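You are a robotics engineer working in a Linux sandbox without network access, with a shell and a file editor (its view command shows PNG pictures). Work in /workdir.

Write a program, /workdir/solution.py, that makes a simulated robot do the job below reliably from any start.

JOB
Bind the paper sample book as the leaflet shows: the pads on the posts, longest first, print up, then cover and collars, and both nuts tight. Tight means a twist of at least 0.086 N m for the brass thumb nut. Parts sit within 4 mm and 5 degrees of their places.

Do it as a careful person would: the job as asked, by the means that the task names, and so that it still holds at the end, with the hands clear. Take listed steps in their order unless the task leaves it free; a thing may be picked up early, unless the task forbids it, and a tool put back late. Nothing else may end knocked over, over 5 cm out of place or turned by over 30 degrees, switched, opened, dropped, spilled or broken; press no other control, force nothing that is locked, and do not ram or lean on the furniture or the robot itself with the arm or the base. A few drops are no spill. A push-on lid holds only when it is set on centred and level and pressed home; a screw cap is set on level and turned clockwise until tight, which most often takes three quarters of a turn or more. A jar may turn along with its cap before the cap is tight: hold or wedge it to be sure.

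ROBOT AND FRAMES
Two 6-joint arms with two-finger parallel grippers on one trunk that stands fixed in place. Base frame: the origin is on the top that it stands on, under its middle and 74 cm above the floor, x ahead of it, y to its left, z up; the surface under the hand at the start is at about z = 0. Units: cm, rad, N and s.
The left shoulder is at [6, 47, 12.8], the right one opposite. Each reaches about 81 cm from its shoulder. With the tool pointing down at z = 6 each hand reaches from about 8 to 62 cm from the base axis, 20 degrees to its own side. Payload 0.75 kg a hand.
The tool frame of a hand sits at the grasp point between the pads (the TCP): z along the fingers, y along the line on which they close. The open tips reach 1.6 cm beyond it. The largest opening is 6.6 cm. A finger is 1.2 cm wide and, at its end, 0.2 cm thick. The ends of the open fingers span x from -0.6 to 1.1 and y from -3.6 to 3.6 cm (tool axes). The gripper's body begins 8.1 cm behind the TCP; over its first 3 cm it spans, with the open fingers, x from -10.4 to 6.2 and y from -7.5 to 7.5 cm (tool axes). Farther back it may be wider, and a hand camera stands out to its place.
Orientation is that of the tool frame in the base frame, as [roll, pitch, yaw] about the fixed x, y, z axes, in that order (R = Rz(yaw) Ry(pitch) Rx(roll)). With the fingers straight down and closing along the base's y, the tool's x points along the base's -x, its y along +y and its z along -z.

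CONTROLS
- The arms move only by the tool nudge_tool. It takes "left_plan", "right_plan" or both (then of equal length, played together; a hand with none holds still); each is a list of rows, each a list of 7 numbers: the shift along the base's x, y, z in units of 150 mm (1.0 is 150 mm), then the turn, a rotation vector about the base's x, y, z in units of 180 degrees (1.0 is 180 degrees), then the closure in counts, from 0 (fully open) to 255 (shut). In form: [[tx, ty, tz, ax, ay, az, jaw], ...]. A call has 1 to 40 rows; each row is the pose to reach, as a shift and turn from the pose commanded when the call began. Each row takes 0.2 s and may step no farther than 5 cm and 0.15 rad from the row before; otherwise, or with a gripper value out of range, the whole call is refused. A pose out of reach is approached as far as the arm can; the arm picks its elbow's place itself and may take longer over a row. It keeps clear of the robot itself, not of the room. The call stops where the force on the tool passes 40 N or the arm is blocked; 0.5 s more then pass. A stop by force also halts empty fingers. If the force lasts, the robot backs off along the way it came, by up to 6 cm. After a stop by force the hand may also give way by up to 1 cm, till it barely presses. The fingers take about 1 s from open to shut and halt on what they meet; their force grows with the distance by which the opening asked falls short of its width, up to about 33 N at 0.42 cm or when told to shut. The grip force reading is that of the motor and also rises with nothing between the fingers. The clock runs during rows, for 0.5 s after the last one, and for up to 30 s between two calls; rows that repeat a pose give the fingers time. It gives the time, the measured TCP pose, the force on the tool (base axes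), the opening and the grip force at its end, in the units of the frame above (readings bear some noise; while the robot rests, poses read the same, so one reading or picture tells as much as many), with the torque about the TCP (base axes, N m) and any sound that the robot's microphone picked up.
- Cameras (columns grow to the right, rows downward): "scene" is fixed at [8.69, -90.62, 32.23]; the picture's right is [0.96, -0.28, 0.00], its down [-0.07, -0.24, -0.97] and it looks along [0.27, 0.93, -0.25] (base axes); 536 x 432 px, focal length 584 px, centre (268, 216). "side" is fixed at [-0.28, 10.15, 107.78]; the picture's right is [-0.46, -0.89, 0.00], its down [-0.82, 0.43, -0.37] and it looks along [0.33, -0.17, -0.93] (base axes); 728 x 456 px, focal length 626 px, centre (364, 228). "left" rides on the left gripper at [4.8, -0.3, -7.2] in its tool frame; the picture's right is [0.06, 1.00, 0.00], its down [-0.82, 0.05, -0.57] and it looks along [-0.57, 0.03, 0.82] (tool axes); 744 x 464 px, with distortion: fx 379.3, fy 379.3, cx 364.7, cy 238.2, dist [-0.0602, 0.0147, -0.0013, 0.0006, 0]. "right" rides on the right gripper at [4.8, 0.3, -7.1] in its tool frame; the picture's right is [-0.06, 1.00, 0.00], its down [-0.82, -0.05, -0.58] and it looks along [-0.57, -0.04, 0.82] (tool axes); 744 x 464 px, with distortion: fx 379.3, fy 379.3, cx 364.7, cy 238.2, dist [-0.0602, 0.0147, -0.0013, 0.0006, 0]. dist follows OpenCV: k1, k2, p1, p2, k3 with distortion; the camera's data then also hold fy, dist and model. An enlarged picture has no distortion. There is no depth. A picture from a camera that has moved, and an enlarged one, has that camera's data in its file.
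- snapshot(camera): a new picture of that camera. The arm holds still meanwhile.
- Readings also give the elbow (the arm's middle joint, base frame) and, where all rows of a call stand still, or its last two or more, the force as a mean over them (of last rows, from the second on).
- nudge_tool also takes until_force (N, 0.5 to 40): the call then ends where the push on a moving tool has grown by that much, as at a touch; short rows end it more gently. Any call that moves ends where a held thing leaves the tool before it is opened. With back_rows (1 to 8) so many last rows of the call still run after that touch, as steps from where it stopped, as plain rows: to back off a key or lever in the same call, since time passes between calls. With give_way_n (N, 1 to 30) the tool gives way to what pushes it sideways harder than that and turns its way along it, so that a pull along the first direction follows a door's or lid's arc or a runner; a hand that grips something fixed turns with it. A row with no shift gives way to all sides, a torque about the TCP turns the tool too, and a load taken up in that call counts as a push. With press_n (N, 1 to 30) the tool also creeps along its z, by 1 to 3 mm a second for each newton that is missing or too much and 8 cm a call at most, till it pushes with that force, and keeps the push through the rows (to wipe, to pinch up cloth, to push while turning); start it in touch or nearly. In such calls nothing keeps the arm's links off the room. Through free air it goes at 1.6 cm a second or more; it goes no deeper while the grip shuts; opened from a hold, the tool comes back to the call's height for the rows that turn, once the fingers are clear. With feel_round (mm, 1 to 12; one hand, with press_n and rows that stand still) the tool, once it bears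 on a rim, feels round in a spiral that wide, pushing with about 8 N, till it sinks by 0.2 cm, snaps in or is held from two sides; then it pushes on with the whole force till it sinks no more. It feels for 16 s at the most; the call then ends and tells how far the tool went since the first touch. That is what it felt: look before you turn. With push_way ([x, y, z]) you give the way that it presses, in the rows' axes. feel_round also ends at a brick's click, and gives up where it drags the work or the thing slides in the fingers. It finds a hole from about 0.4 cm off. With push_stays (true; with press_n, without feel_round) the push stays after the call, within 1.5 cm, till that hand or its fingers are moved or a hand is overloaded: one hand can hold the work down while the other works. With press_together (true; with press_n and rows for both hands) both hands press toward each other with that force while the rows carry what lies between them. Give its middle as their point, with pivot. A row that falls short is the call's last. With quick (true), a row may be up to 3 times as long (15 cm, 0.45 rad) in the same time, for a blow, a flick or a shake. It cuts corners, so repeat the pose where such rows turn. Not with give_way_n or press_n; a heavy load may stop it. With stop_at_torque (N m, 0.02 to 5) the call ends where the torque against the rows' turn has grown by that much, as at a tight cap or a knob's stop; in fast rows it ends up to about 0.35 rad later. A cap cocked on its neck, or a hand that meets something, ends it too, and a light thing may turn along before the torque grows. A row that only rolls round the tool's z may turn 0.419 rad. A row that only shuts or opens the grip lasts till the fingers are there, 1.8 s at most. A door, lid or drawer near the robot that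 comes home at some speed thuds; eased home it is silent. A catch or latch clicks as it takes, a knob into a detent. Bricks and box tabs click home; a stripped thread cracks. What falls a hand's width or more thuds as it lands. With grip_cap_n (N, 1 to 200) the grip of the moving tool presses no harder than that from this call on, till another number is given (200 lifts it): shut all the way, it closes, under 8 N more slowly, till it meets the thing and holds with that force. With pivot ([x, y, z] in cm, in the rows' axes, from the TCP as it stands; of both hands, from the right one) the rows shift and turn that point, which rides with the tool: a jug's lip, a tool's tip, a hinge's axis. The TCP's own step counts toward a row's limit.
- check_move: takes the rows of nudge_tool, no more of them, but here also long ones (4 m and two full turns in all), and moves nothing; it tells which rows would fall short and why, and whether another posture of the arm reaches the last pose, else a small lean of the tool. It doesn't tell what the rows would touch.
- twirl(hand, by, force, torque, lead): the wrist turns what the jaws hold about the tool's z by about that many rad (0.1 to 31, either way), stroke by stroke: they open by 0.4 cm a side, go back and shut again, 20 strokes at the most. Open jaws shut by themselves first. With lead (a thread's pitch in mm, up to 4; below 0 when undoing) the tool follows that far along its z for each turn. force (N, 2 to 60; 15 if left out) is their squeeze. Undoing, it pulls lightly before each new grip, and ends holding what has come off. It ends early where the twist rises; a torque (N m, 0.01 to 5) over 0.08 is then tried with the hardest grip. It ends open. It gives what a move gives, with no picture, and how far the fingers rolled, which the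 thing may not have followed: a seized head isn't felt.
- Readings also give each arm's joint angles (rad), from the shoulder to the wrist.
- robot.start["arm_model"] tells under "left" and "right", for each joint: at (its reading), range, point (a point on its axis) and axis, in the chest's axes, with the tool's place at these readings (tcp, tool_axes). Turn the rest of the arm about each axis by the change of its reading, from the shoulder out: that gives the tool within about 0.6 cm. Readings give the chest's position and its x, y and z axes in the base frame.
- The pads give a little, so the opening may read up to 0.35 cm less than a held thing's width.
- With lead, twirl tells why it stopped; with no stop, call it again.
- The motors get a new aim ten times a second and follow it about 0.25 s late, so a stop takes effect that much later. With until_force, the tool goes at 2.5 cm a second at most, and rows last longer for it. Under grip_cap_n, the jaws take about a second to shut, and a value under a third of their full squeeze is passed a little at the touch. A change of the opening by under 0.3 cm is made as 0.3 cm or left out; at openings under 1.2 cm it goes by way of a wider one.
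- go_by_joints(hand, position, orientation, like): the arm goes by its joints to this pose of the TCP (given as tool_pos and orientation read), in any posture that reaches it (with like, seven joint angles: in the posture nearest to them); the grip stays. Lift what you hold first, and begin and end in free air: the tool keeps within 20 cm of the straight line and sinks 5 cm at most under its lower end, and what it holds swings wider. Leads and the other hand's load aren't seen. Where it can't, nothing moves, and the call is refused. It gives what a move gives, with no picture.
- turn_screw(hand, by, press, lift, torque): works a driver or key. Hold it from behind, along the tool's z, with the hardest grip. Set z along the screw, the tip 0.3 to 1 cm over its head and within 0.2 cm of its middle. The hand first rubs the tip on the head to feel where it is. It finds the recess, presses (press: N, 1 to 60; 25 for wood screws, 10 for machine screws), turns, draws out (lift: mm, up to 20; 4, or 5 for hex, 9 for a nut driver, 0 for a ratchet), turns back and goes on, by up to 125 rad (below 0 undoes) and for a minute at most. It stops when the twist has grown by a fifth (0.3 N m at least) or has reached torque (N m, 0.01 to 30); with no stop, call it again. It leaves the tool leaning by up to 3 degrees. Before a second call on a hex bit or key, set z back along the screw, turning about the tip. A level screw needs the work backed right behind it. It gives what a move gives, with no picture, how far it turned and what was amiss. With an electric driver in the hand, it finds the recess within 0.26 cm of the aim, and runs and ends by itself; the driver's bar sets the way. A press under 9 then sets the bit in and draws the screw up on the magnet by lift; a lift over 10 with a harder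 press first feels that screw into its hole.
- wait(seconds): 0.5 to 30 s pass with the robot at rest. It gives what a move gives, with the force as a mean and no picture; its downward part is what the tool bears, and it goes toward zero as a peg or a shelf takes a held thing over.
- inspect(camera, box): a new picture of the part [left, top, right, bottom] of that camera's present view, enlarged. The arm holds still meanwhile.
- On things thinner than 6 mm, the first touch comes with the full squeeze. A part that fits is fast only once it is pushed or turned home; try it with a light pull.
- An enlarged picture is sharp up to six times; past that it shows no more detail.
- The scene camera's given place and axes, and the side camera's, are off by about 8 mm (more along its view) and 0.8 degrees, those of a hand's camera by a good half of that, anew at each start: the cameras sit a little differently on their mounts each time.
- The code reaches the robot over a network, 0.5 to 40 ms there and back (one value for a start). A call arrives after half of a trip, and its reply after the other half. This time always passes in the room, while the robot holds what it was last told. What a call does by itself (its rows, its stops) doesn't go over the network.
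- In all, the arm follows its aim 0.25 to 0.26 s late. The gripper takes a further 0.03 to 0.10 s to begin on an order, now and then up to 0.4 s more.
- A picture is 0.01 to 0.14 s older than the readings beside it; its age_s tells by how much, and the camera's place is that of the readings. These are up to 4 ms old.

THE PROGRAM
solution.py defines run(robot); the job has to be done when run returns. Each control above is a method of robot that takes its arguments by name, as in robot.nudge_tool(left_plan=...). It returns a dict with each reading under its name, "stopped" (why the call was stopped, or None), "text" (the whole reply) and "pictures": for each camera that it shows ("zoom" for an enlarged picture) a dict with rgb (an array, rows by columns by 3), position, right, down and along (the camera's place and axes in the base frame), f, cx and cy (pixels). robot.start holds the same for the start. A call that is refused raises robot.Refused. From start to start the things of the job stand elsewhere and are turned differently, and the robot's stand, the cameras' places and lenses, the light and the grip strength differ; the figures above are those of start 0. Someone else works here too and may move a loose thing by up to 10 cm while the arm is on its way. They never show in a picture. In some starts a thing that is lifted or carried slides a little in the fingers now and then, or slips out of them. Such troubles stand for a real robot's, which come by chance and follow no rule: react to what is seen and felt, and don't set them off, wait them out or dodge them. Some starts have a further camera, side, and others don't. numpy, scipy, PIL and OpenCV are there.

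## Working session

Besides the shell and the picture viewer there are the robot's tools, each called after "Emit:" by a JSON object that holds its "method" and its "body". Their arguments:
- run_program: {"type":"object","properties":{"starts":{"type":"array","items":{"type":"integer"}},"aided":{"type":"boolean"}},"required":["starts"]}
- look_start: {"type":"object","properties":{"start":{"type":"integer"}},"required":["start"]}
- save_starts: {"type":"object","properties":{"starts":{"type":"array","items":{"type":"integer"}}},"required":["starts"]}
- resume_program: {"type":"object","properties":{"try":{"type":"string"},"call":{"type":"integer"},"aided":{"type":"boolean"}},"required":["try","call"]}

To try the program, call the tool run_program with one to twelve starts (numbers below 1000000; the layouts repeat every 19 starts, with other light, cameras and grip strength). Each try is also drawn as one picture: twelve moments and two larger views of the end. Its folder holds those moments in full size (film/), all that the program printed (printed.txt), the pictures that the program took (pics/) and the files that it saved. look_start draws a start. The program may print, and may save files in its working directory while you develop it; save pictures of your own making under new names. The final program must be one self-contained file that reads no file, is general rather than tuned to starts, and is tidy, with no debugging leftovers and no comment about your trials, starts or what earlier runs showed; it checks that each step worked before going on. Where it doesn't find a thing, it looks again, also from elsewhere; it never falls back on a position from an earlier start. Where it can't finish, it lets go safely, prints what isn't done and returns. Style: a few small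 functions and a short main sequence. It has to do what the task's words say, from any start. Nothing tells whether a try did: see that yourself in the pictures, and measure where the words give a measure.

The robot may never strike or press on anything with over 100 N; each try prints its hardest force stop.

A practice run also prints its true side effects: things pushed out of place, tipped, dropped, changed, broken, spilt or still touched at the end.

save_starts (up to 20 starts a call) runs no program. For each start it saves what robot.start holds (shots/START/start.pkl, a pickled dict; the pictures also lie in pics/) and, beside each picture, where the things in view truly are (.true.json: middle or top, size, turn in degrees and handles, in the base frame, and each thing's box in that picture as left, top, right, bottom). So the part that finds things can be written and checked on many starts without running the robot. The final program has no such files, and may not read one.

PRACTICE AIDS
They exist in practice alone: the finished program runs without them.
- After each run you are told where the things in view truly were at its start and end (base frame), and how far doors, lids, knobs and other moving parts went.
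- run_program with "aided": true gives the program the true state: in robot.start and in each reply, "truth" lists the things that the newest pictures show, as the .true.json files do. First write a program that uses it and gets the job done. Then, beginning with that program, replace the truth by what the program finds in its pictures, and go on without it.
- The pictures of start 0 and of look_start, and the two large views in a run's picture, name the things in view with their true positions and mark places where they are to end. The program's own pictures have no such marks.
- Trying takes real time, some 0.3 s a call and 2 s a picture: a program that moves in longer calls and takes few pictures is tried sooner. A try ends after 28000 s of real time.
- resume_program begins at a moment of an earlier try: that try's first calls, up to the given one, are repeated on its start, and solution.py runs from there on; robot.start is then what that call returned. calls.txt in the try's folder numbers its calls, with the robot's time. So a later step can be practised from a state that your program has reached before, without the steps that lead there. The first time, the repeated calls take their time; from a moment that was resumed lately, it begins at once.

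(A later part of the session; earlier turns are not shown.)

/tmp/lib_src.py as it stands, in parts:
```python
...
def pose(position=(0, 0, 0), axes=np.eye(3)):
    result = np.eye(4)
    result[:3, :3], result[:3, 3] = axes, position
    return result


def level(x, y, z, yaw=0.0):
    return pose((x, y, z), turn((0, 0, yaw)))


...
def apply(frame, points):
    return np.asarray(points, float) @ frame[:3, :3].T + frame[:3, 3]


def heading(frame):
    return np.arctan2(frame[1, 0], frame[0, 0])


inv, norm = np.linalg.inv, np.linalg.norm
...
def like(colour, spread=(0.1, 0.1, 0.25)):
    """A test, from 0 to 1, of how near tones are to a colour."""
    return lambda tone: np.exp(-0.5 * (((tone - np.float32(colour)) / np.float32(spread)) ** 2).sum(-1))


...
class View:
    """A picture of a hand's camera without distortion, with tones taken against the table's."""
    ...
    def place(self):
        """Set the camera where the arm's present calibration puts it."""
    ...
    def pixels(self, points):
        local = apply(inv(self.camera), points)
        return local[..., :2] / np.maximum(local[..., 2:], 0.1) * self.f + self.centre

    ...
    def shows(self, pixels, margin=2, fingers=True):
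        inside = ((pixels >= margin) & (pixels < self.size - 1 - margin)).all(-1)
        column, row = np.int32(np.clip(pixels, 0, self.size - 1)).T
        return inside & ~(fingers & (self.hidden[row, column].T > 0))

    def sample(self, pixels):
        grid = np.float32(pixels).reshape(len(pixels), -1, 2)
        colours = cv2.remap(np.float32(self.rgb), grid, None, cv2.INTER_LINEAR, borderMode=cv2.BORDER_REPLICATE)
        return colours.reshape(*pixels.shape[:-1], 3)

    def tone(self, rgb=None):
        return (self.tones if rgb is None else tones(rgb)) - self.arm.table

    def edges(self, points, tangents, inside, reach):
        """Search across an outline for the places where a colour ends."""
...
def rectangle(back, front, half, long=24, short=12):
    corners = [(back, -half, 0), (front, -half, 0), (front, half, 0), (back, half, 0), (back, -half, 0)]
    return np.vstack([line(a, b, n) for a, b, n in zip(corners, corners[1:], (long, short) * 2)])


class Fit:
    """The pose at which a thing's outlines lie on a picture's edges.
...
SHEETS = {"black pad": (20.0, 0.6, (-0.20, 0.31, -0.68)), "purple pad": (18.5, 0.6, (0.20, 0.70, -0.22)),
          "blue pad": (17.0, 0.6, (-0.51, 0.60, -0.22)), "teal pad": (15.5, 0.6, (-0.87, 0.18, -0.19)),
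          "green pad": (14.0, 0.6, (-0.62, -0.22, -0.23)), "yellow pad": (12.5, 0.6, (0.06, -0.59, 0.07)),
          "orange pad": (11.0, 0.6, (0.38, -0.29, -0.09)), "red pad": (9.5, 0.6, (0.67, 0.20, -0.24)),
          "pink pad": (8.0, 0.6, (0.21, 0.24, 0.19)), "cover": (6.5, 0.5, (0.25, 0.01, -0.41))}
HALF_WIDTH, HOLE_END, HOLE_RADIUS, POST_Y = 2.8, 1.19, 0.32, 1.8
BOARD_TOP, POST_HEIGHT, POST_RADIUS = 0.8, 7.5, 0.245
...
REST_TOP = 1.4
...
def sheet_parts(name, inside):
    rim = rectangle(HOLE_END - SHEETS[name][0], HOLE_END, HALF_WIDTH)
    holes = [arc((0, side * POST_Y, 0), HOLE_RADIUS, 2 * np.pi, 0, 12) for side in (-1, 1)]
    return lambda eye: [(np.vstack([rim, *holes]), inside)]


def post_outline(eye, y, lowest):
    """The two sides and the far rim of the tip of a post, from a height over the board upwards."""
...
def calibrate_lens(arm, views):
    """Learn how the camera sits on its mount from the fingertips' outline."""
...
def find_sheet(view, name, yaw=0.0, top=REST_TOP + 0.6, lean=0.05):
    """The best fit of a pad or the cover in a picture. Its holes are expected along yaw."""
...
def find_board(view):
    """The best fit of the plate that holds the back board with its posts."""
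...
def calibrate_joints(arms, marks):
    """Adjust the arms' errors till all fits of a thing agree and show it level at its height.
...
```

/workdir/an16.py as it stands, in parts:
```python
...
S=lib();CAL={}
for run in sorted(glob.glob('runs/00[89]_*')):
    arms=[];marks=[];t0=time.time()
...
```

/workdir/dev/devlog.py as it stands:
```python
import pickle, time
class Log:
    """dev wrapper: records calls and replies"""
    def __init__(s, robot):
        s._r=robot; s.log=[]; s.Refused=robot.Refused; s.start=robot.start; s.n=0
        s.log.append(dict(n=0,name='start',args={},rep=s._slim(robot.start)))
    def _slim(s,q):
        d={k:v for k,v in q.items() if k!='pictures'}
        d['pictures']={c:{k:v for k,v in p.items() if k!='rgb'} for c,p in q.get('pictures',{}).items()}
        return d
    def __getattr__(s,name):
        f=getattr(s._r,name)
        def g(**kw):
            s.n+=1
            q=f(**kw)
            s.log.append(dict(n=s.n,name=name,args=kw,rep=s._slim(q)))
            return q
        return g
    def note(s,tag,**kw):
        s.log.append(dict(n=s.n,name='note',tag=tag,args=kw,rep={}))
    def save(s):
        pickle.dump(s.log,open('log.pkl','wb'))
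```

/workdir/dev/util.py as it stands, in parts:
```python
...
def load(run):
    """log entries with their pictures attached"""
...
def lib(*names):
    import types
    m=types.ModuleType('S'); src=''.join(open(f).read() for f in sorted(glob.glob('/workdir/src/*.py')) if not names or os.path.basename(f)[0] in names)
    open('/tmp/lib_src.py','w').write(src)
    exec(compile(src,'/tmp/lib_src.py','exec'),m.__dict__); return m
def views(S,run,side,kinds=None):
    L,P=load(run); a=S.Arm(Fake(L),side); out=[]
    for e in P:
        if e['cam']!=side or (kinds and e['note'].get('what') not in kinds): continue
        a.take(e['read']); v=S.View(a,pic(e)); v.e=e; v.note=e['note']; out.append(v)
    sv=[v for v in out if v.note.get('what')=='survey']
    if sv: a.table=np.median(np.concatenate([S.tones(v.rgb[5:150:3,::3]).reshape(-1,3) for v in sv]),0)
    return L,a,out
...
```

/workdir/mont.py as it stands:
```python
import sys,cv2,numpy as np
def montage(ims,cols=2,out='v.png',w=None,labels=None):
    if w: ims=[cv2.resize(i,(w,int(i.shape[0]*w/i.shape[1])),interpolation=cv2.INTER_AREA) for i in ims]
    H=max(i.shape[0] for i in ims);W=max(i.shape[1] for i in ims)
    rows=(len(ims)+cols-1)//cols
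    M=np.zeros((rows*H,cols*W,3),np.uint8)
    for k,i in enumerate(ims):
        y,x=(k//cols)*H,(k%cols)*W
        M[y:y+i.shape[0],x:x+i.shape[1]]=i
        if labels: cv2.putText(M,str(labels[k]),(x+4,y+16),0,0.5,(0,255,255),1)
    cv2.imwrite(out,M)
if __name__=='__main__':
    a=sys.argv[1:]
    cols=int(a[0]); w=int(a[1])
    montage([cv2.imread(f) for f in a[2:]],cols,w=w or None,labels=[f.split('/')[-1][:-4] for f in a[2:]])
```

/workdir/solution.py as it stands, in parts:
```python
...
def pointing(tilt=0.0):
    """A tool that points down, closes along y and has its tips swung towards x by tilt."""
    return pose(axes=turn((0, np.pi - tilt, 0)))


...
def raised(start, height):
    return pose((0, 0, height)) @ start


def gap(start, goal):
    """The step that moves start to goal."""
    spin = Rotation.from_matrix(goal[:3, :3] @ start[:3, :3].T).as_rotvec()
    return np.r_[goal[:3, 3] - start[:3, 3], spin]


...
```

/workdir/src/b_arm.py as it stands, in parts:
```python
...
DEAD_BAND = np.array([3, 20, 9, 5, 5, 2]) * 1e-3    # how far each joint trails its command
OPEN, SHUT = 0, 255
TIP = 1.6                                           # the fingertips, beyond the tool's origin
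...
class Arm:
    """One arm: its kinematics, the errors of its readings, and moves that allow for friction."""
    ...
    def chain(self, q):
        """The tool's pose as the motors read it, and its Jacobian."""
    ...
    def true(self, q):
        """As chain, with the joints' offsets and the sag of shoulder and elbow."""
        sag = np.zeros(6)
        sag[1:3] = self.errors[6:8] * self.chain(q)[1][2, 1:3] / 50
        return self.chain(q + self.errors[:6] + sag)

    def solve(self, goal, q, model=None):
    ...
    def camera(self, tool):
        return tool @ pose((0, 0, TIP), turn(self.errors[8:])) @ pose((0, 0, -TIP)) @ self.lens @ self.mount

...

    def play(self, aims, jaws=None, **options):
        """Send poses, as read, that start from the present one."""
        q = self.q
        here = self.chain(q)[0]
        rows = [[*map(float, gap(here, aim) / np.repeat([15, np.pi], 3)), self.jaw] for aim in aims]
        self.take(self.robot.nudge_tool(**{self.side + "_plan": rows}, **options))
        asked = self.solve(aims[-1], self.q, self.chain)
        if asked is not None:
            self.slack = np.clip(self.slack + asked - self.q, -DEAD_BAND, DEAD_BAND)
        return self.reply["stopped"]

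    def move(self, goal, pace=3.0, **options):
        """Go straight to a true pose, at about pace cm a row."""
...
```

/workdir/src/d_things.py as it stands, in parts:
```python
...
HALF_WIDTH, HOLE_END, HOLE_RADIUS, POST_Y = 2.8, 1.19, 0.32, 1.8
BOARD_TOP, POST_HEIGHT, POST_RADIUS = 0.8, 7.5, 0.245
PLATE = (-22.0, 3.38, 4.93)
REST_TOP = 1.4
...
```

```bash
cd /workdir; cat > an17.py <<'EOF'
import sys,time;sys.path.insert(0,'dev')
from util import *
S=lib();CAL={};ims=[]
for run in sorted(glob.glob('runs/00[89]_*')):
    arms=[];marks=[];VV=[]
    for side in ('left','right'):
        L,a,V=views(S,run,side);arms.append(a);VV+=V
        S.calibrate_lens(a,[v for v in V if v.note['what']=='survey'])
        for v in V:
            if v.e['kind']=='zoom':continue
            v.place()
            for n,(l,th,c) in S.SHEETS.items():
                f=S.find_sheet(v,n)
                if f and f.share>.75: marks.append((n,1.4+th,f))
    pl=S.calibrate_joints(arms,marks)
    for v in VV:v.place()
    VV=[v for v in VV if v.e['kind']!='zoom' and v.note['what'] in('board','survey','small')]
    f=max((f for f in map(S.find_board,VV) if f),key=lambda f:f.hits.sum())
    # x,y,yaw,zplate,back,front,half,radius,top,ps,dy
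    g=np.array([40.5+np.mean([0]),f.pose[1,3],S.heading(f.pose),.8,-22.3,3.5,5.1,.245,8.3,1.8,0]);g[0]=f.pose[0,3]+.35
    def model(g,v):
        T=S.level(g[0],g[1],0,g[2]);eye=S.apply(S.inv(T),v.camera[:3,3]);S.POST_RADIUS=g[7];S.POST_HEIGHT=g[8]
        r=S.rectangle(*g[4:7]);r[:,0,2]=g[3]
        o=[(r,S.steel)]+[(S.post_outline(eye,g[10]+s*g[9],1.6),S.brass) for s in(-1,1)]
        return [(S.apply(T,a[:,0]),a[:,1]@T[:3,:3].T,b) for a,b in o]
    for w in (12,8,5,3,2):
        M=[]
        for v in VV:
            parts=model(g,v);e=[np.concatenate(c) for c in zip(*[(*v.edges(p,t,b,w),v.shows(v.pixels(p),3)) for p,t,b in parts])];M.append((e[0],e[1],e[2]&e[3]))
        def res(g): return np.concatenate([((v.pixels(np.vstack([p[0] for p in model(g,v)]))-px)*n).sum(1)[ok] for v,(px,n,ok) in zip(VV,M)])
        r=S.least_squares(res,g,loss='cauchy',f_scale=w/4,max_nfev=12);g=r.x
    S.POST_RADIUS=.245;S.POST_HEIGHT=7.5
    print(run[-7:],g,np.median(abs(r.fun)).round(2))
    pl['board']=S.level(g[0],g[1],.8,g[2])
    CAL[run]=([(a.errors,a.lens) for a in arms],pl)
pickle.dump(CAL,open('cal.pkl','wb'))
EOF
python3 an17.py
```

```text
_start0 [ 40.752  -0.168  -0.001   1.098 -22.555   3.41    4.966   0.217   8.34    1.782   0.007] 0.43
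_start2 [ 40.714   9.725   0.002   0.894 -22.598   3.458   5.016   0.226   8.267   1.807   0.013] 0.43
start20 [ 41.06   10.398   0.01    1.05  -22.547   3.45    4.995   0.229   8.363   1.798   0.02 ] 0.36
start22 [ 40.157   9.762  -0.004   1.028 -22.526   3.447   4.988   0.227   8.31    1.804   0.003] 0.4
start23 [ 40.515  -9.986   0.003   1.071 -22.54    3.443   4.979   0.229   8.346   1.802   0.02 ] 0.4
start25 [ 40.747  10.084   0.      1.024 -22.565   3.379   4.957   0.226   8.227   1.8    -0.033] 0.25
start26 [ 40.595 -10.049  -0.013   1.064 -22.639   3.404   5.012   0.232   8.33    1.807  -0.019] 0.35
start27 [ 40.763  -9.677   0.004   1.043 -22.602   3.44    4.971   0.227   8.302   1.792   0.006] 0.4
start32 [ 40.613   9.953   0.005   0.989 -22.608   3.351   4.954   0.228   8.16    1.798  -0.038] 0.31
start33 [ 40.388   0.147   0.001   0.935 -22.656   3.429   5.009   0.23    8.272   1.808  -0.02 ] 0.45
start35 [ 40.621  10.293   0.006   1.001 -22.602   3.453   4.996   0.23    8.318   1.8     0.021] 0.35
start37 [ 40.607 -10.345  -0.007   1.075 -22.587   3.428   5.007   0.228   8.425   1.801  -0.033] 0.45
```

```bash
cd /workdir; python3 - <<'EOF'
s=open('/workdir/src/d_things.py').read()
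s=s.replace("BOARD_TOP, POST_HEIGHT, POST_RADIUS = 0.8, 7.5, 0.245","BOARD_TOP, POST_HEIGHT, POST_RADIUS = 1.0, 7.3, 0.235").replace("PLATE = (-22.0, 3.38, 4.93)","PLATE = (-22.56, 3.43, 4.99)")
open('/workdir/src/d_things.py','w').write(s)
EOF
cat >> dev/util.py <<'EOF'
def calibrated(S,run,kinds=None):
    CAL=pickle.load(open('/workdir/cal.pkl','rb'));arms=[];VV=[]
    for side,(e,l) in zip(('left','right'),CAL[run][0]):
        L,a,V=views(S,run,side,kinds);a.errors,a.lens=e,l;arms.append(a);VV+=V
    for v in VV:v.place()
    return L,arms,VV,CAL[run][1]
EOF
cat > an18.py <<'EOF'
import sys,time;sys.path.insert(0,'dev')
from util import *
S=lib();ims=[]
for run in ['runs/008_start2','runs/009_start25']:
    L,arms,V,pl=calibrated(S,run,['survey'])
    X,Y=np.meshgrid(np.arange(60,6,-1/8),np.arange(60,-60,-1/8),indexing='ij');P=np.dstack([X,Y,0*X+.8])
    acc=0;W=0
    for v in V:
        px=v.pixels(P);w=v.shows(px,6)/np.linalg.norm(P-v.camera[:3,3],axis=2)**8*1e12;acc=acc+v.tone(v.sample(px))*w[...,None];W=W+w
    t=acc/(W[...,None]+1e-12)
    ims.append(np.uint8(np.clip(128+np.dstack([t[...,1],-(t[...,0]+t[...,1])/2,t[...,0]])*600,0,255)))
    ims.append(np.uint8(np.clip(np.exp(t[...,2:])*np.ones(3)*140,0,255)))
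montage(ims,2)
EOF
python3 an18.py
```

```text
(no output)
```

View /workdir/v.png

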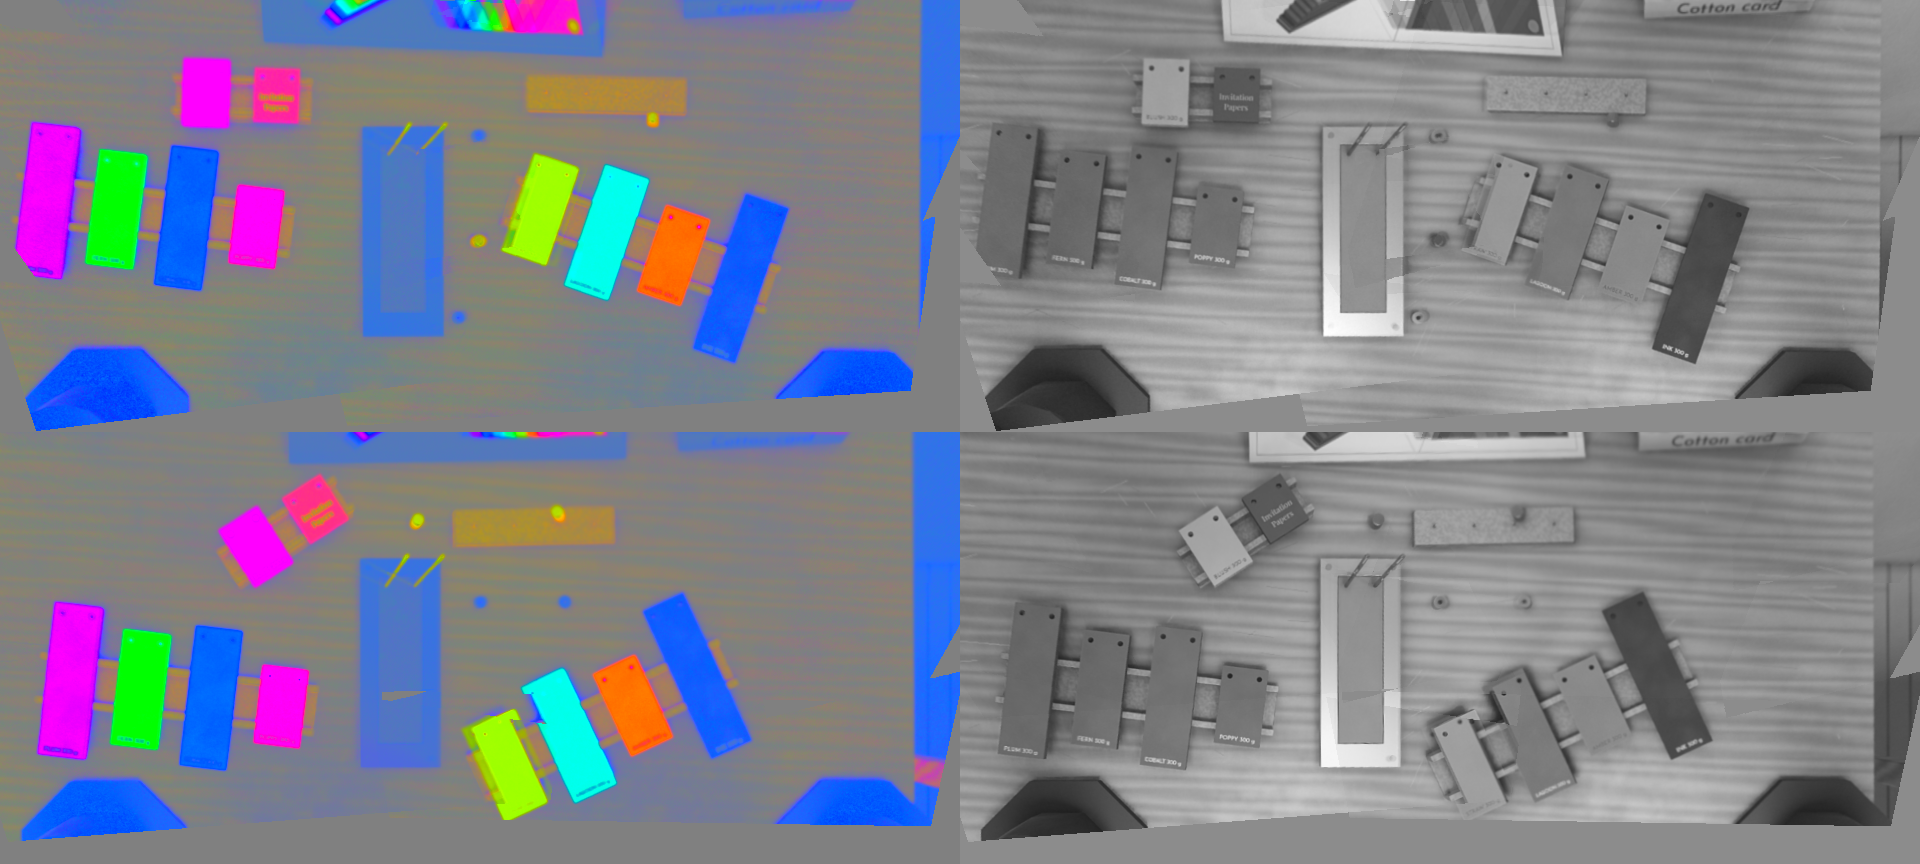

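```bash
cd /workdir; python3 - <<'EOF'
s=open('/workdir/src/b_arm.py').read()
s=s.replace("def play(self, aims, jaws=None, **options):","def play(self, aims, **options):")
s=s.replace('''        q = self.q
        here = self.chain(q)[0]
''','''        here = self.chain(self.q)[0]
''')
s+='''
    def reach(self, goal, within=0.25, pace=3.0):
        for _ in range(4):
            stopped = self.move(goal, pace)
            if stopped or norm(gap(self.tool, goal) * [1, 1, 1, 10, 10, 10]) < within:
                break
        return stopped

    def grip(self, jaw):
        self.jaw = jaw
        self.play([self.chain(self.q)[0]] * 3)

    def settle(self, held, goal, within):
        """Bring a held frame over a goal with the light joints, shaken free of their friction."""
        for _ in range(10):
            tool, joints = self.true(self.q)
            miss = gap(tool @ held, goal)
            joints[:3] += np.cross(joints[3:].T, tool[:3, :3] @ held[:3, 3]).T
            print('   settle', (miss[:3] * 10).round(2), np.degrees(miss[3:]).round(2))
            if np.hypot(norm(miss[:2]), 1.8 * miss[5]) < within and abs(miss[2]) < 0.2:
                return True
            free = [2, 3, 4, 5] if abs(miss[2]) > 0.15 else [3, 4, 5]
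            wanted = [2, 0, 1, 5][-len(free):]
            change, shake = np.zeros(6), np.zeros(6)
            change[free] = np.linalg.solve(joints[np.ix_(wanted, free)], miss[wanted])
            shake[free] = np.array([0, 0, -0.018, 0.018, 0.018, 0.01])[free]
            self.play([self.chain(self.q + change + part * shake)[0] for part in (1, -0.75, 0.55, -0.4, 0.25, -0.1, 0)])
        return False

    def sink(self, depth, **options):
        """Lower the tool by the shoulder alone, which leaves the wrist's aim as it is."""
        shoulder = np.eye(6)[1]
        lead, angle = DEAD_BAND[1] - self.slack[1], -depth / self.true(self.q)[1][2, 1]
        parts = np.linspace(0, 1, 3 + int(depth * 4))
        return self.play([self.chain(self.q + shoulder * (lead + part * angle))[0] for part in parts], **options)

    def look(self, point=None, zoom=1):
        """A picture from the hand's camera, enlarged round a point if one is given."""
        if point is None:
            return View(self, self.robot.snapshot(camera=self.side)["pictures"][self.side])
        picture = self.robot.start["pictures"][self.side]
        size, local = np.array(picture["rgb"].shape[1::-1]), apply(inv(self.camera(self.tool)), point)
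        middle = local[:2] / local[2] * picture["f"] + (picture["cx"], picture["cy"])
        corner = np.clip(middle - size / zoom / 2, 0, size - size / zoom)
        part = [int(edge) for edge in np.r_[corner, corner + size / zoom]]
        return View(self, self.robot.inspect(camera=self.side, box=part)["pictures"]["zoom"])
'''
open('/workdir/src/b_arm.py','w').write(s)
EOF
cat > src/e_survey.py <<'EOF'

# ---------------------------------------------------------------- survey

# where the left hand's camera looks from: x, y, z, yaw and tilt in degrees
LOOKOUTS = [(24, 24, 40, 0, 20), (24, 24, 40, 0, 0), (24, 24, 40, 0, -22), (16, 34, 31, 20, 5), (20, 8, 30, -30, -5)]


def lookout(arm, x, y, z, yaw, tilt):
    side = np.sign(arm.points[0, 1])
    tool = level(x, side * y, z, np.radians(side * yaw)) @ pointing(np.radians(tilt)) @ pose(-arm.mount[:3, 3])
    arm.move(tool)
    return arm.look()


def park(arm):
    if arm.tool[2, 3] < 12:
        arm.move(raised(arm.tool, 13 - arm.tool[2, 3]))
    arm.move(level(27, 0.72 * arm.points[0, 1], 25) @ pointing())


def sightings(views):
    marks = []
    for view in views:
        view.place()
        marks += [(name, REST_TOP + SHEETS[name][1], find_sheet(view, name)) for name in SHEETS]
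        marks.append(("board", BOARD_TOP, find_board(view)))
    return [mark for mark in marks if mark[2] and mark[2].share > 0.7]


def survey(arms):
    views = []
    for arm in arms:
        park(arm)
    for arm in arms:
        own = [lookout(arm, *place) for place in LOOKOUTS]
        calibrate_lens(arm, own)
        views += own
        park(arm)
    calibrate_joints(arms, sightings(views))
    return calibrate_joints(arms, sightings(views)), views

EOF
cat > dev/test1.py <<'EOF'

def show(tag,T): print(tag,T[:3,3].round(2),np.degrees(Rotation.from_matrix(T[:3,:3]).as_rotvec()).round(1))
def pg(tag,g): print(tag,(g[:3]*10).round(1),np.degrees(g[3:]).round(1))
def dump(name,v,fits):
    im=v.rgb[...,::-1].copy()
    for f in fits:
        for p,h,s in zip(v.pixels(apply(f.pose,f.points)),f.hits,f.shown):
            if s: cv2.circle(im,tuple(np.int32(p*16)),18,(0,255,0) if h else (0,0,255),-1,cv2.LINE_AA,4)
    dump.n=getattr(dump,'n',0)+1;cv2.imwrite('d%03d_%s.png'%(dump.n,name),im)
def run(robot):
    robot=Log(robot)
    try: main(robot)
    finally: robot.save()
def held_sheet(arm,name,held,view):
    guess=view.tool@held
    spots=view.pixels(apply(guess,[[(x,y,0) for x in np.linspace(-2,0.5,6)] for y in np.linspace(-1,1,6)]))
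    colour=np.median(view.tone(view.sample(spots)).reshape(-1,3),0)
    return Fit(view,sheet_parts(name,like(colour,(.1,.1,.2))),guess,[.5,.2,.5,.03,.1,.03],(40,25,12,6,4,3),False)
def main(robot):
    arms=[Arm(robot,s) for s in ('left','right')]
    places,views=survey(arms)
    board=places['board'];show('board',board)
    for a in arms: print(np.degrees(a.errors).round(1))
    stack=0
    for name,back in (('black pad',2.0),('teal pad',2.0),('yellow pad',2.0),('orange pad',1.0)):
        arm=arms[1];th=SHEETS[name][1]
        grasp=pose((-back,0,-th-.1))@pointing()@pose((0,0,-TIP))
        arm.move(raised(places[name]@grasp,9))
        v=arm.look()
        f=Fit(v,sheet_parts(name,like(SHEETS[name][2],(.08,.08,.2))),places[name],[1,1,1,.005,.005,.1],(20,10,6,3,2));dump('hover',v,[f])
        pg(name+' hover %.2f'%f.share,gap(places[name],f.pose))
        goal=f.pose@grasp
        arm.reach(raised(goal,1.8));pg('above',gap(arm.tool,raised(goal,1.8)))
        for i in range(3):
            arm.move(goal,.5);pg('down',gap(arm.tool,goal))
            if arm.tool[2,3]<goal[2,3]+.12:break
        arm.grip(SHUT);pg('grip %.2f'%arm.opening,gap(arm.tool,goal))
        held=inv(arm.tool)@f.pose
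        arm.move(raised(arm.tool,10))
        v=arm.look();f=held_sheet(arm,name,held,v);dump('held',v,[f]);pg('held %.2f'%f.share,gap(v.tool@held,f.pose));held=inv(v.tool)@f.pose
        over=raised(board,POST_HEIGHT+th+.5)
        arm.move(raised(over@pose((-4,0,0)),2)@inv(held))
        arm.reach(over@pose((-4,0,0))@inv(held))
        v=arm.look(apply(over,(-2.5,0,0)),2);f=held_sheet(arm,name,held,v);pg('held %.2f'%f.share,gap(v.tool@held,f.pose));held=inv(v.tool)@f.pose
        p=Fit(v,lambda eye:[(post_outline(eye,y,POST_HEIGHT-1.2),brass) for y in (-POST_Y,POST_Y)],board,[.3,.3,.3,1e-4,1e-4,.01],(20,12,6,4,3));dump('posts',v,[f,p]);pg('posts %.2f'%p.share,gap(board,p.pose))
        over=raised(p.pose,POST_HEIGHT+th+.5)
        arm.move(over@inv(held),1)
        print(arm.settle(held,over,.03))
        for i in range(3):
            arm.sink(.6);pg('sink',gap(over,arm.tool@held));print(arm.reply['right_wrist_force'],arm.reply['stopped'])
        v=arm.look(apply(over,(0,0,-1)),2);f=held_sheet(arm,name,held,v);dump('on',v,[f]);pg('held %.2f'%f.share,gap(v.tool@held,f.pose));held=inv(v.tool)@f.pose
        if f.pose[2,3]>p.pose[2,3]+POST_HEIGHT: print('missed');return
        stack+=th;home=raised(p.pose,stack)
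        arm.move(raised(home,-.2)@inv(held),.8);pg('home',gap(home,arm.tool@held));print(arm.reply['right_wrist_force'],arm.reply['stopped'])
        arm.move(raised(home,-.4)@inv(held),.8);pg('home',gap(home,arm.tool@held));print(arm.reply['right_wrist_force'],arm.reply['stopped'])
        arm.grip(OPEN)
        arm.move(raised(arm.tool,13-arm.tool[2,3]))
        v=arm.look();f=Fit(v,sheet_parts(name,like(SHEETS[name][2],(.08,.08,.2))),home,[1,1,1,.005,.005,.1],(20,10,6,3,2));dump('placed',v,[f]);pg('placed %.2f'%f.share,gap(home,f.pose))
EOF
cat src/*.py dev/devlog.py dev/test1.py > solution.py
```

```text
(no output)
```

Emit:
{"method": "run_program", "body": {"starts": [4], "aided": true}}

```text
start 4: the program ran to its end; ended at 232 s after 153 calls; force stops 0; side effects: none; picture: runs/010_start4/film.png
truly, at the start (base frame, cm): black sample pad middle [30.4, -48.9, 1.7], turned -93.0 degrees; purple sample pad middle [24.5, 30.8, 1.7], turned -81.0 degrees; blue sample pad middle [27.3, 13.9, 1.7], turned -81.0 degrees; teal sample pad middle [31.3, -31.7, 1.7], turned -93.0 degrees; green sample pad middle [25.9, 22.3, 1.7], turned -81.0 degrees; yellow sample pad middle [31.8, -23.1, 1.7], turned -93.0 degrees; orange sample pad middle [30.9, -40.3, 1.7], turned -93.0 degrees; red sample pad middle [28.7, 5.4, 1.7], turned -81.0 degrees; pink sample pad middle [47.5, 22.5, 1.7], turned -126.0 degrees; leather cover middle [42.4, 15.5, 1.7], turned -126.0 degrees; steel collar middle [50.6, -53.8, 0.3], turned -6.0 degrees; steel collar middle [43.7, -1.2, 0.3], turned -132.0 degrees; brass thumb nut middle [21.2, -22.5, 0.6], turned 53.0 degrees; brass thumb nut middle [40.6, -38.4, 0.6], turned -167.0 degrees; ribbed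 rest middle [31.1, -36.0, 0.7], turned -93.0 degrees; peg board middle [47.0, -32.0, 0.7], turned -90.0 degrees
truly, at the end (base frame, cm): black sample pad middle [31.7, -9.9, 1.3], turned -90.0 degrees; purple sample pad middle [24.5, 30.8, 1.7], turned -81.0 degrees; blue sample pad middle [27.3, 13.9, 1.7], turned -81.0 degrees; teal sample pad middle [33.9, -10.1, 1.9], turned -90.0 degrees; green sample pad middle [25.9, 22.3, 1.7], turned -81.0 degrees; yellow sample pad middle [35.5, -9.9, 2.5], turned -90.0 degrees; orange sample pad middle [36.1, -10.0, 3.1], turned -90.0 degrees; red sample pad middle [28.7, 5.4, 1.7], turned -81.0 degrees; pink sample pad middle [47.5, 22.5, 1.7], turned -126.0 degrees; leather cover middle [42.4, 15.5, 1.7], turned -126.0 degrees; steel collar middle [50.6, -53.8, 0.3], turned -6.0 degrees; steel collar middle [43.7, -1.2, 0.3], turned -132.0 degrees; brass thumb nut middle [21.2, -22.5, 0.6], turned 53.0 degrees; brass thumb nut middle [40.6, -38.4, 0.6], turned -167.0 degrees; back board middle [31.3, -10.0, 4.4], turned -90.0 degrees; leaflet middle [64.0, -18.4, 13.3], turned -94.0 degrees
0.1 -3.5  0.5]
home [ 0.4 -1.6 -0. ] [ 0.3  0.2 -0. ]
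[1.5, 1.1, 13.1] None
home [ 0.7 -1.1  0. ] [ 0.2 -0.2  0.2]
[-5.6, -8.8, 14.1] None
placed 0.85 [-0.1 -0.5  0.3] [0.  0.  0.1]
yellow pad hover 1.00 [0.5 0.1 0.3] [-0. -0. -0.]
above [1.1 0.5 0.2] [ 0.  -0.2  0.1]
down [ 1.4  0.5 -1.6] [ 0.1 -0.3 -0. ]
down [ 1.1  0.  -1.6] [ 0.1  0.  -0.2]
down [ 0.1 -0.5 -2. ] [-0.2  0.   0.4]
grip 5.53 [-2.2  0.6 -1.9] [-0.2  0.4  0.6]
held 1.00 [ 2.3 -1.8  0.3] [-0.2  0.  -3.1]
held 0.94 [ 0.  0. -0.] [ 0.1 -0.2  0.1]
posts 0.99 [ 0.  -0.3  1.8] [-0.   0.   0.1]
   settle [-0.36  1.05  0.27] [-0.2   0.09  0.4 ]
   settle [-0.5  -0.59  0.35] [-0.46 -0.56 -0.23]
   settle [-0.27 -0.3   1.1 ] [-0.24 -0.72  0.19]
   settle [-0.37 -0.2   1.11] [-0.23 -0.73 -0.1 ]
   settle [ 0.16 -0.13  1.37] [-0.12 -0.9   0.02]
True
sink [ 0.1 -0.  -7.8] [-0.3  1.4 -0. ]
[-1.6, -1.9, 2.7] None
sink [  0.2  -0.7 -16.5] [-1.   1.8 -0. ]
[-2.4, -2.0, 0.4] None
sink [  0.1  -1.1 -22.7] [-1.5  2.2 -0. ]
[0.0, -2.6, 2.1] None
held 0.73 [-0.1  0.1  0.7] [ 0.3 -2.1  0.2]
home [ 1.4 -0.1 -1.1] [ 0.1  0.3 -0.2]
[2.7, 3.6, 13.1] None
home [ 1.5  0.2 -1. ] [ 0.2 -0.3 -0.2]
[3.5, 1.2, 17.4] None
placed 0.85 [ 1.3  0.2 -0.9] [0. 0. 0.]
orange pad hover 1.00 [3.9 5.8 0.1] [ 0.  -0.  -0.3]
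above [-0.8 -0.4  0.7] [ 0.1  0.1 -0.1]
down [-0.  -0.1 -1.6] [-0.2 -0.3  0.2]
down [-0.1 -0.1 -1.5] [-0.2  0.3  0.2]
down [-1.1 -0.6 -1.9] [ 0.1  0.6 -0.6]
grip 5.51 [-2.3 -2.1 -1.9] [-0.1  0.7 -0.6]
held 0.95 [0.8 2.4 0.5] [0.  0.1 1.6]
held 0.90 [-0.1 -0.1  0.3] [-0.1 -2.9 -0.5]
posts 0.99 [-0.  -0.7  1.9] [ 0.  -0.  -0.1]
   settle [0.46 0.78 5.14] [ 0.22 -0.79  0.06]
   settle [-1.89 -0.08 -0.34] [-0.18 -0.83  0.05]
   settle [ 1.01  0.72 -0.03] [ 0.14 -1.48  0.1 ]
   settle [-0.65 -0.4  -0.09] [-0.3  -1.06 -0.01]
   settle [-0.33  0.15  0.22] [-0.08 -1.18 -0.01]
   settle [ 0.2  -0.25  0.66] [-0.08 -1.36 -0.07]
   settle [0.39 0.28 0.65] [ 0.09 -1.36 -0.08]
   settle [-0.1  -0.84  0.85] [-0.2  -1.29  0.22]
   settle [-0.25  0.8   1.  ] [ 0.33 -1.2  -0.2 ]
   settle [ 0.3  -0.43  1.15] [ 0.03 -1.36 -0.02]
False
sink [  0.1  -0.6 -10.4] [-0.7  1.9 -0.2]
[-1.5, -1.3, 1.2] None
sink [  0.1  -1.2 -18. ] [-1.4  2.3 -0.1]
[-0.7, -1.0, 1.9] None
sink [  0.1  -1.5 -26.5] [-2.   2.8 -0.2]
[-2.9, -3.2, 0.8] None
held 0.61 [-0.1 -0.  -0.1] [ 0.1 -0.5  0. ]
home [-0.  -0.7 -0.8] [ 0.  -0.2 -0. ]
[8.4, 8.3, 2.7] None
home [ 0.  -0.7 -1. ] [ 0.3 -0.1 -0. ]
[-5.6, -6.2, 7.2] None
placed 0.83 [-0.1  0.6 -0.7] [ 0.  -0.  -0.4]
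```

```bash
cd /workdir/runs/010_start4; head -52 printed.txt; ls d*; cd /workdir; python3 mont.py 3 620 runs/010_start4/d00[1-5]*.png runs/010_start4/d01[3-5]*.png runs/010_start4/d018*.png
```

```text
board [ 40.45 -10.12   1.  ] [ 0.  0. -0.]
[-0.4 -0.1  0.   1.2  0.1 -0.4  0.3  0.   0.   0.1  0. ]
[ 0.6  0.1 -0.2 -1.6  0.5 -1.8  0.1  0.2  0.2  0.2 -0. ]
black pad hover 0.95 [1.2 1.8 0.7] [ 0.   0.  -0.2]
above [ 0.2 -0.3 -0.6] [0.1 0.2 0. ]
down [3.1 0.4 1.6] [-0.  -0.2  0.1]
grip 5.51 [3.3 0.2 2.1] [ 0.1 -0.3  0.1]
held 0.98 [ 0.  -0.6 -0.4] [ 0.2  0.3 -0.3]
held 1.00 [-0.1 -0.   0.1] [ 0.  -0.4  0. ]
posts 1.00 [ 0.2 -0.2  1.8] [-0. -0.  0.]
   settle [-0.4  -0.43  1.59] [-0.19  0.03  0.06]
   settle [-0.7  -1.16 -0.95] [-0.08 -0.55 -0.14]
   settle [-0.62  0.18 -0.47] [ 0.32 -0.56  0.08]
   settle [ 0.43 -0.41 -0.  ] [ 0.2  -0.91 -0.14]
   settle [0.11 0.81 0.16] [ 0.43 -0.85  0.08]
   settle [-0.08 -0.43  0.24] [ 0.2  -0.79  0.08]
   settle [0.24 0.01 0.42] [ 0.31 -0.97 -0.15]
True
sink [ 0.4  0.4 -6.9] [-0.6  1.2  0.2]
[0.1, 1.0, 1.8] None
sink [ -0.   -0.8 -14.7] [-1.4  1.8  0.2]
[-3.2, -3.8, 0.9] None
sink [  0.   -1.5 -20.6] [-1.9  2.2  0.1]
[-1.0, -0.8, 1.8] None
held 0.80 [-0.  0.  0.] [-0.  -0.1  0. ]
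home [1.2 0.1 3.3] [-0.1 -0.1  0.2]
[-0.6, -1.2, 17.7] None
home [ 1.4 -0.1  3.3] [ 0.5 -0.5 -0.2]
[-0.5, -1.9, 24.4] None
placed 0.76 [-0.4  0.8  2.3] [ 0.  0. -0.]
teal pad hover 1.00 [0.6 0.5 0.6] [ 0.  -0.  -0.1]
above [ 0.6 -0.2  0.4] [-0.  -0.4  0.2]
down [-0.4  0.9 -0.3] [ 0.2 -0.2 -0.4]
grip 5.51 [-0.3  1.   0. ] [ 0.3 -0.2 -0.4]
held 1.00 [ 0.  -1.3 -0.4] [-0.1  1.3 -0.6]
held 0.96 [-0.  0.  0.] [ 0.  -0.3  0. ]
posts 0.99 [0.  0.2 1.8] [-0.   0.   0.1]
   settle [-1.63  1.76  0.14] [0.22 0.16 0.27]
   settle [-0.83 -0.62  0.45] [-0.41 -0.24 -0.02]
   settle [-0.43  0.54  0.68] [-0.06 -0.36 -0.01]
   settle [ 0.21 -0.29  0.96] [-0.3  -0.53 -0.01]
   settle [-0.11  0.01  2.31] [-0.18 -0.41 -0.02]
   settle [ 1.06  0.59 -0.11] [-0.01 -0.87  0.  ]
   settle [-0.59 -0.14 -0.37] [-0.24 -0.47  0.11]
   settle [-0.49 -0.58 -0.27] [-0.24 -0.47 -0.  ]
   settle [ 0.23  0.24 -0.19] [-0.01 -0.7  -0.11]
   settle [-0.16 -0.46 -0.3 ] [-0.18 -0.64  0.  ]
False
sink [-0.9 -0.4 -4.7] [-0.3  1.2 -0.1]
[-3.4, -4.6, -1.9] None
sink [-0.4 -0.8 -8.2] [-0.6  1.2 -0.1]
[-3.0, -5.0, 1.4] None
d001_hover.png
d002_held.png
d003_posts.png
d004_on.png
d005_placed.png
d006_hover.png
d007_held.png
d008_posts.png
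d009_on.png
d010_placed.png
d011_hover.png
d012_held.png
d013_posts.png
d014_on.png
d015_placed.png
d016_hover.png
d017_held.png
d018_posts.png
d019_on.png
d020_placed.png
```

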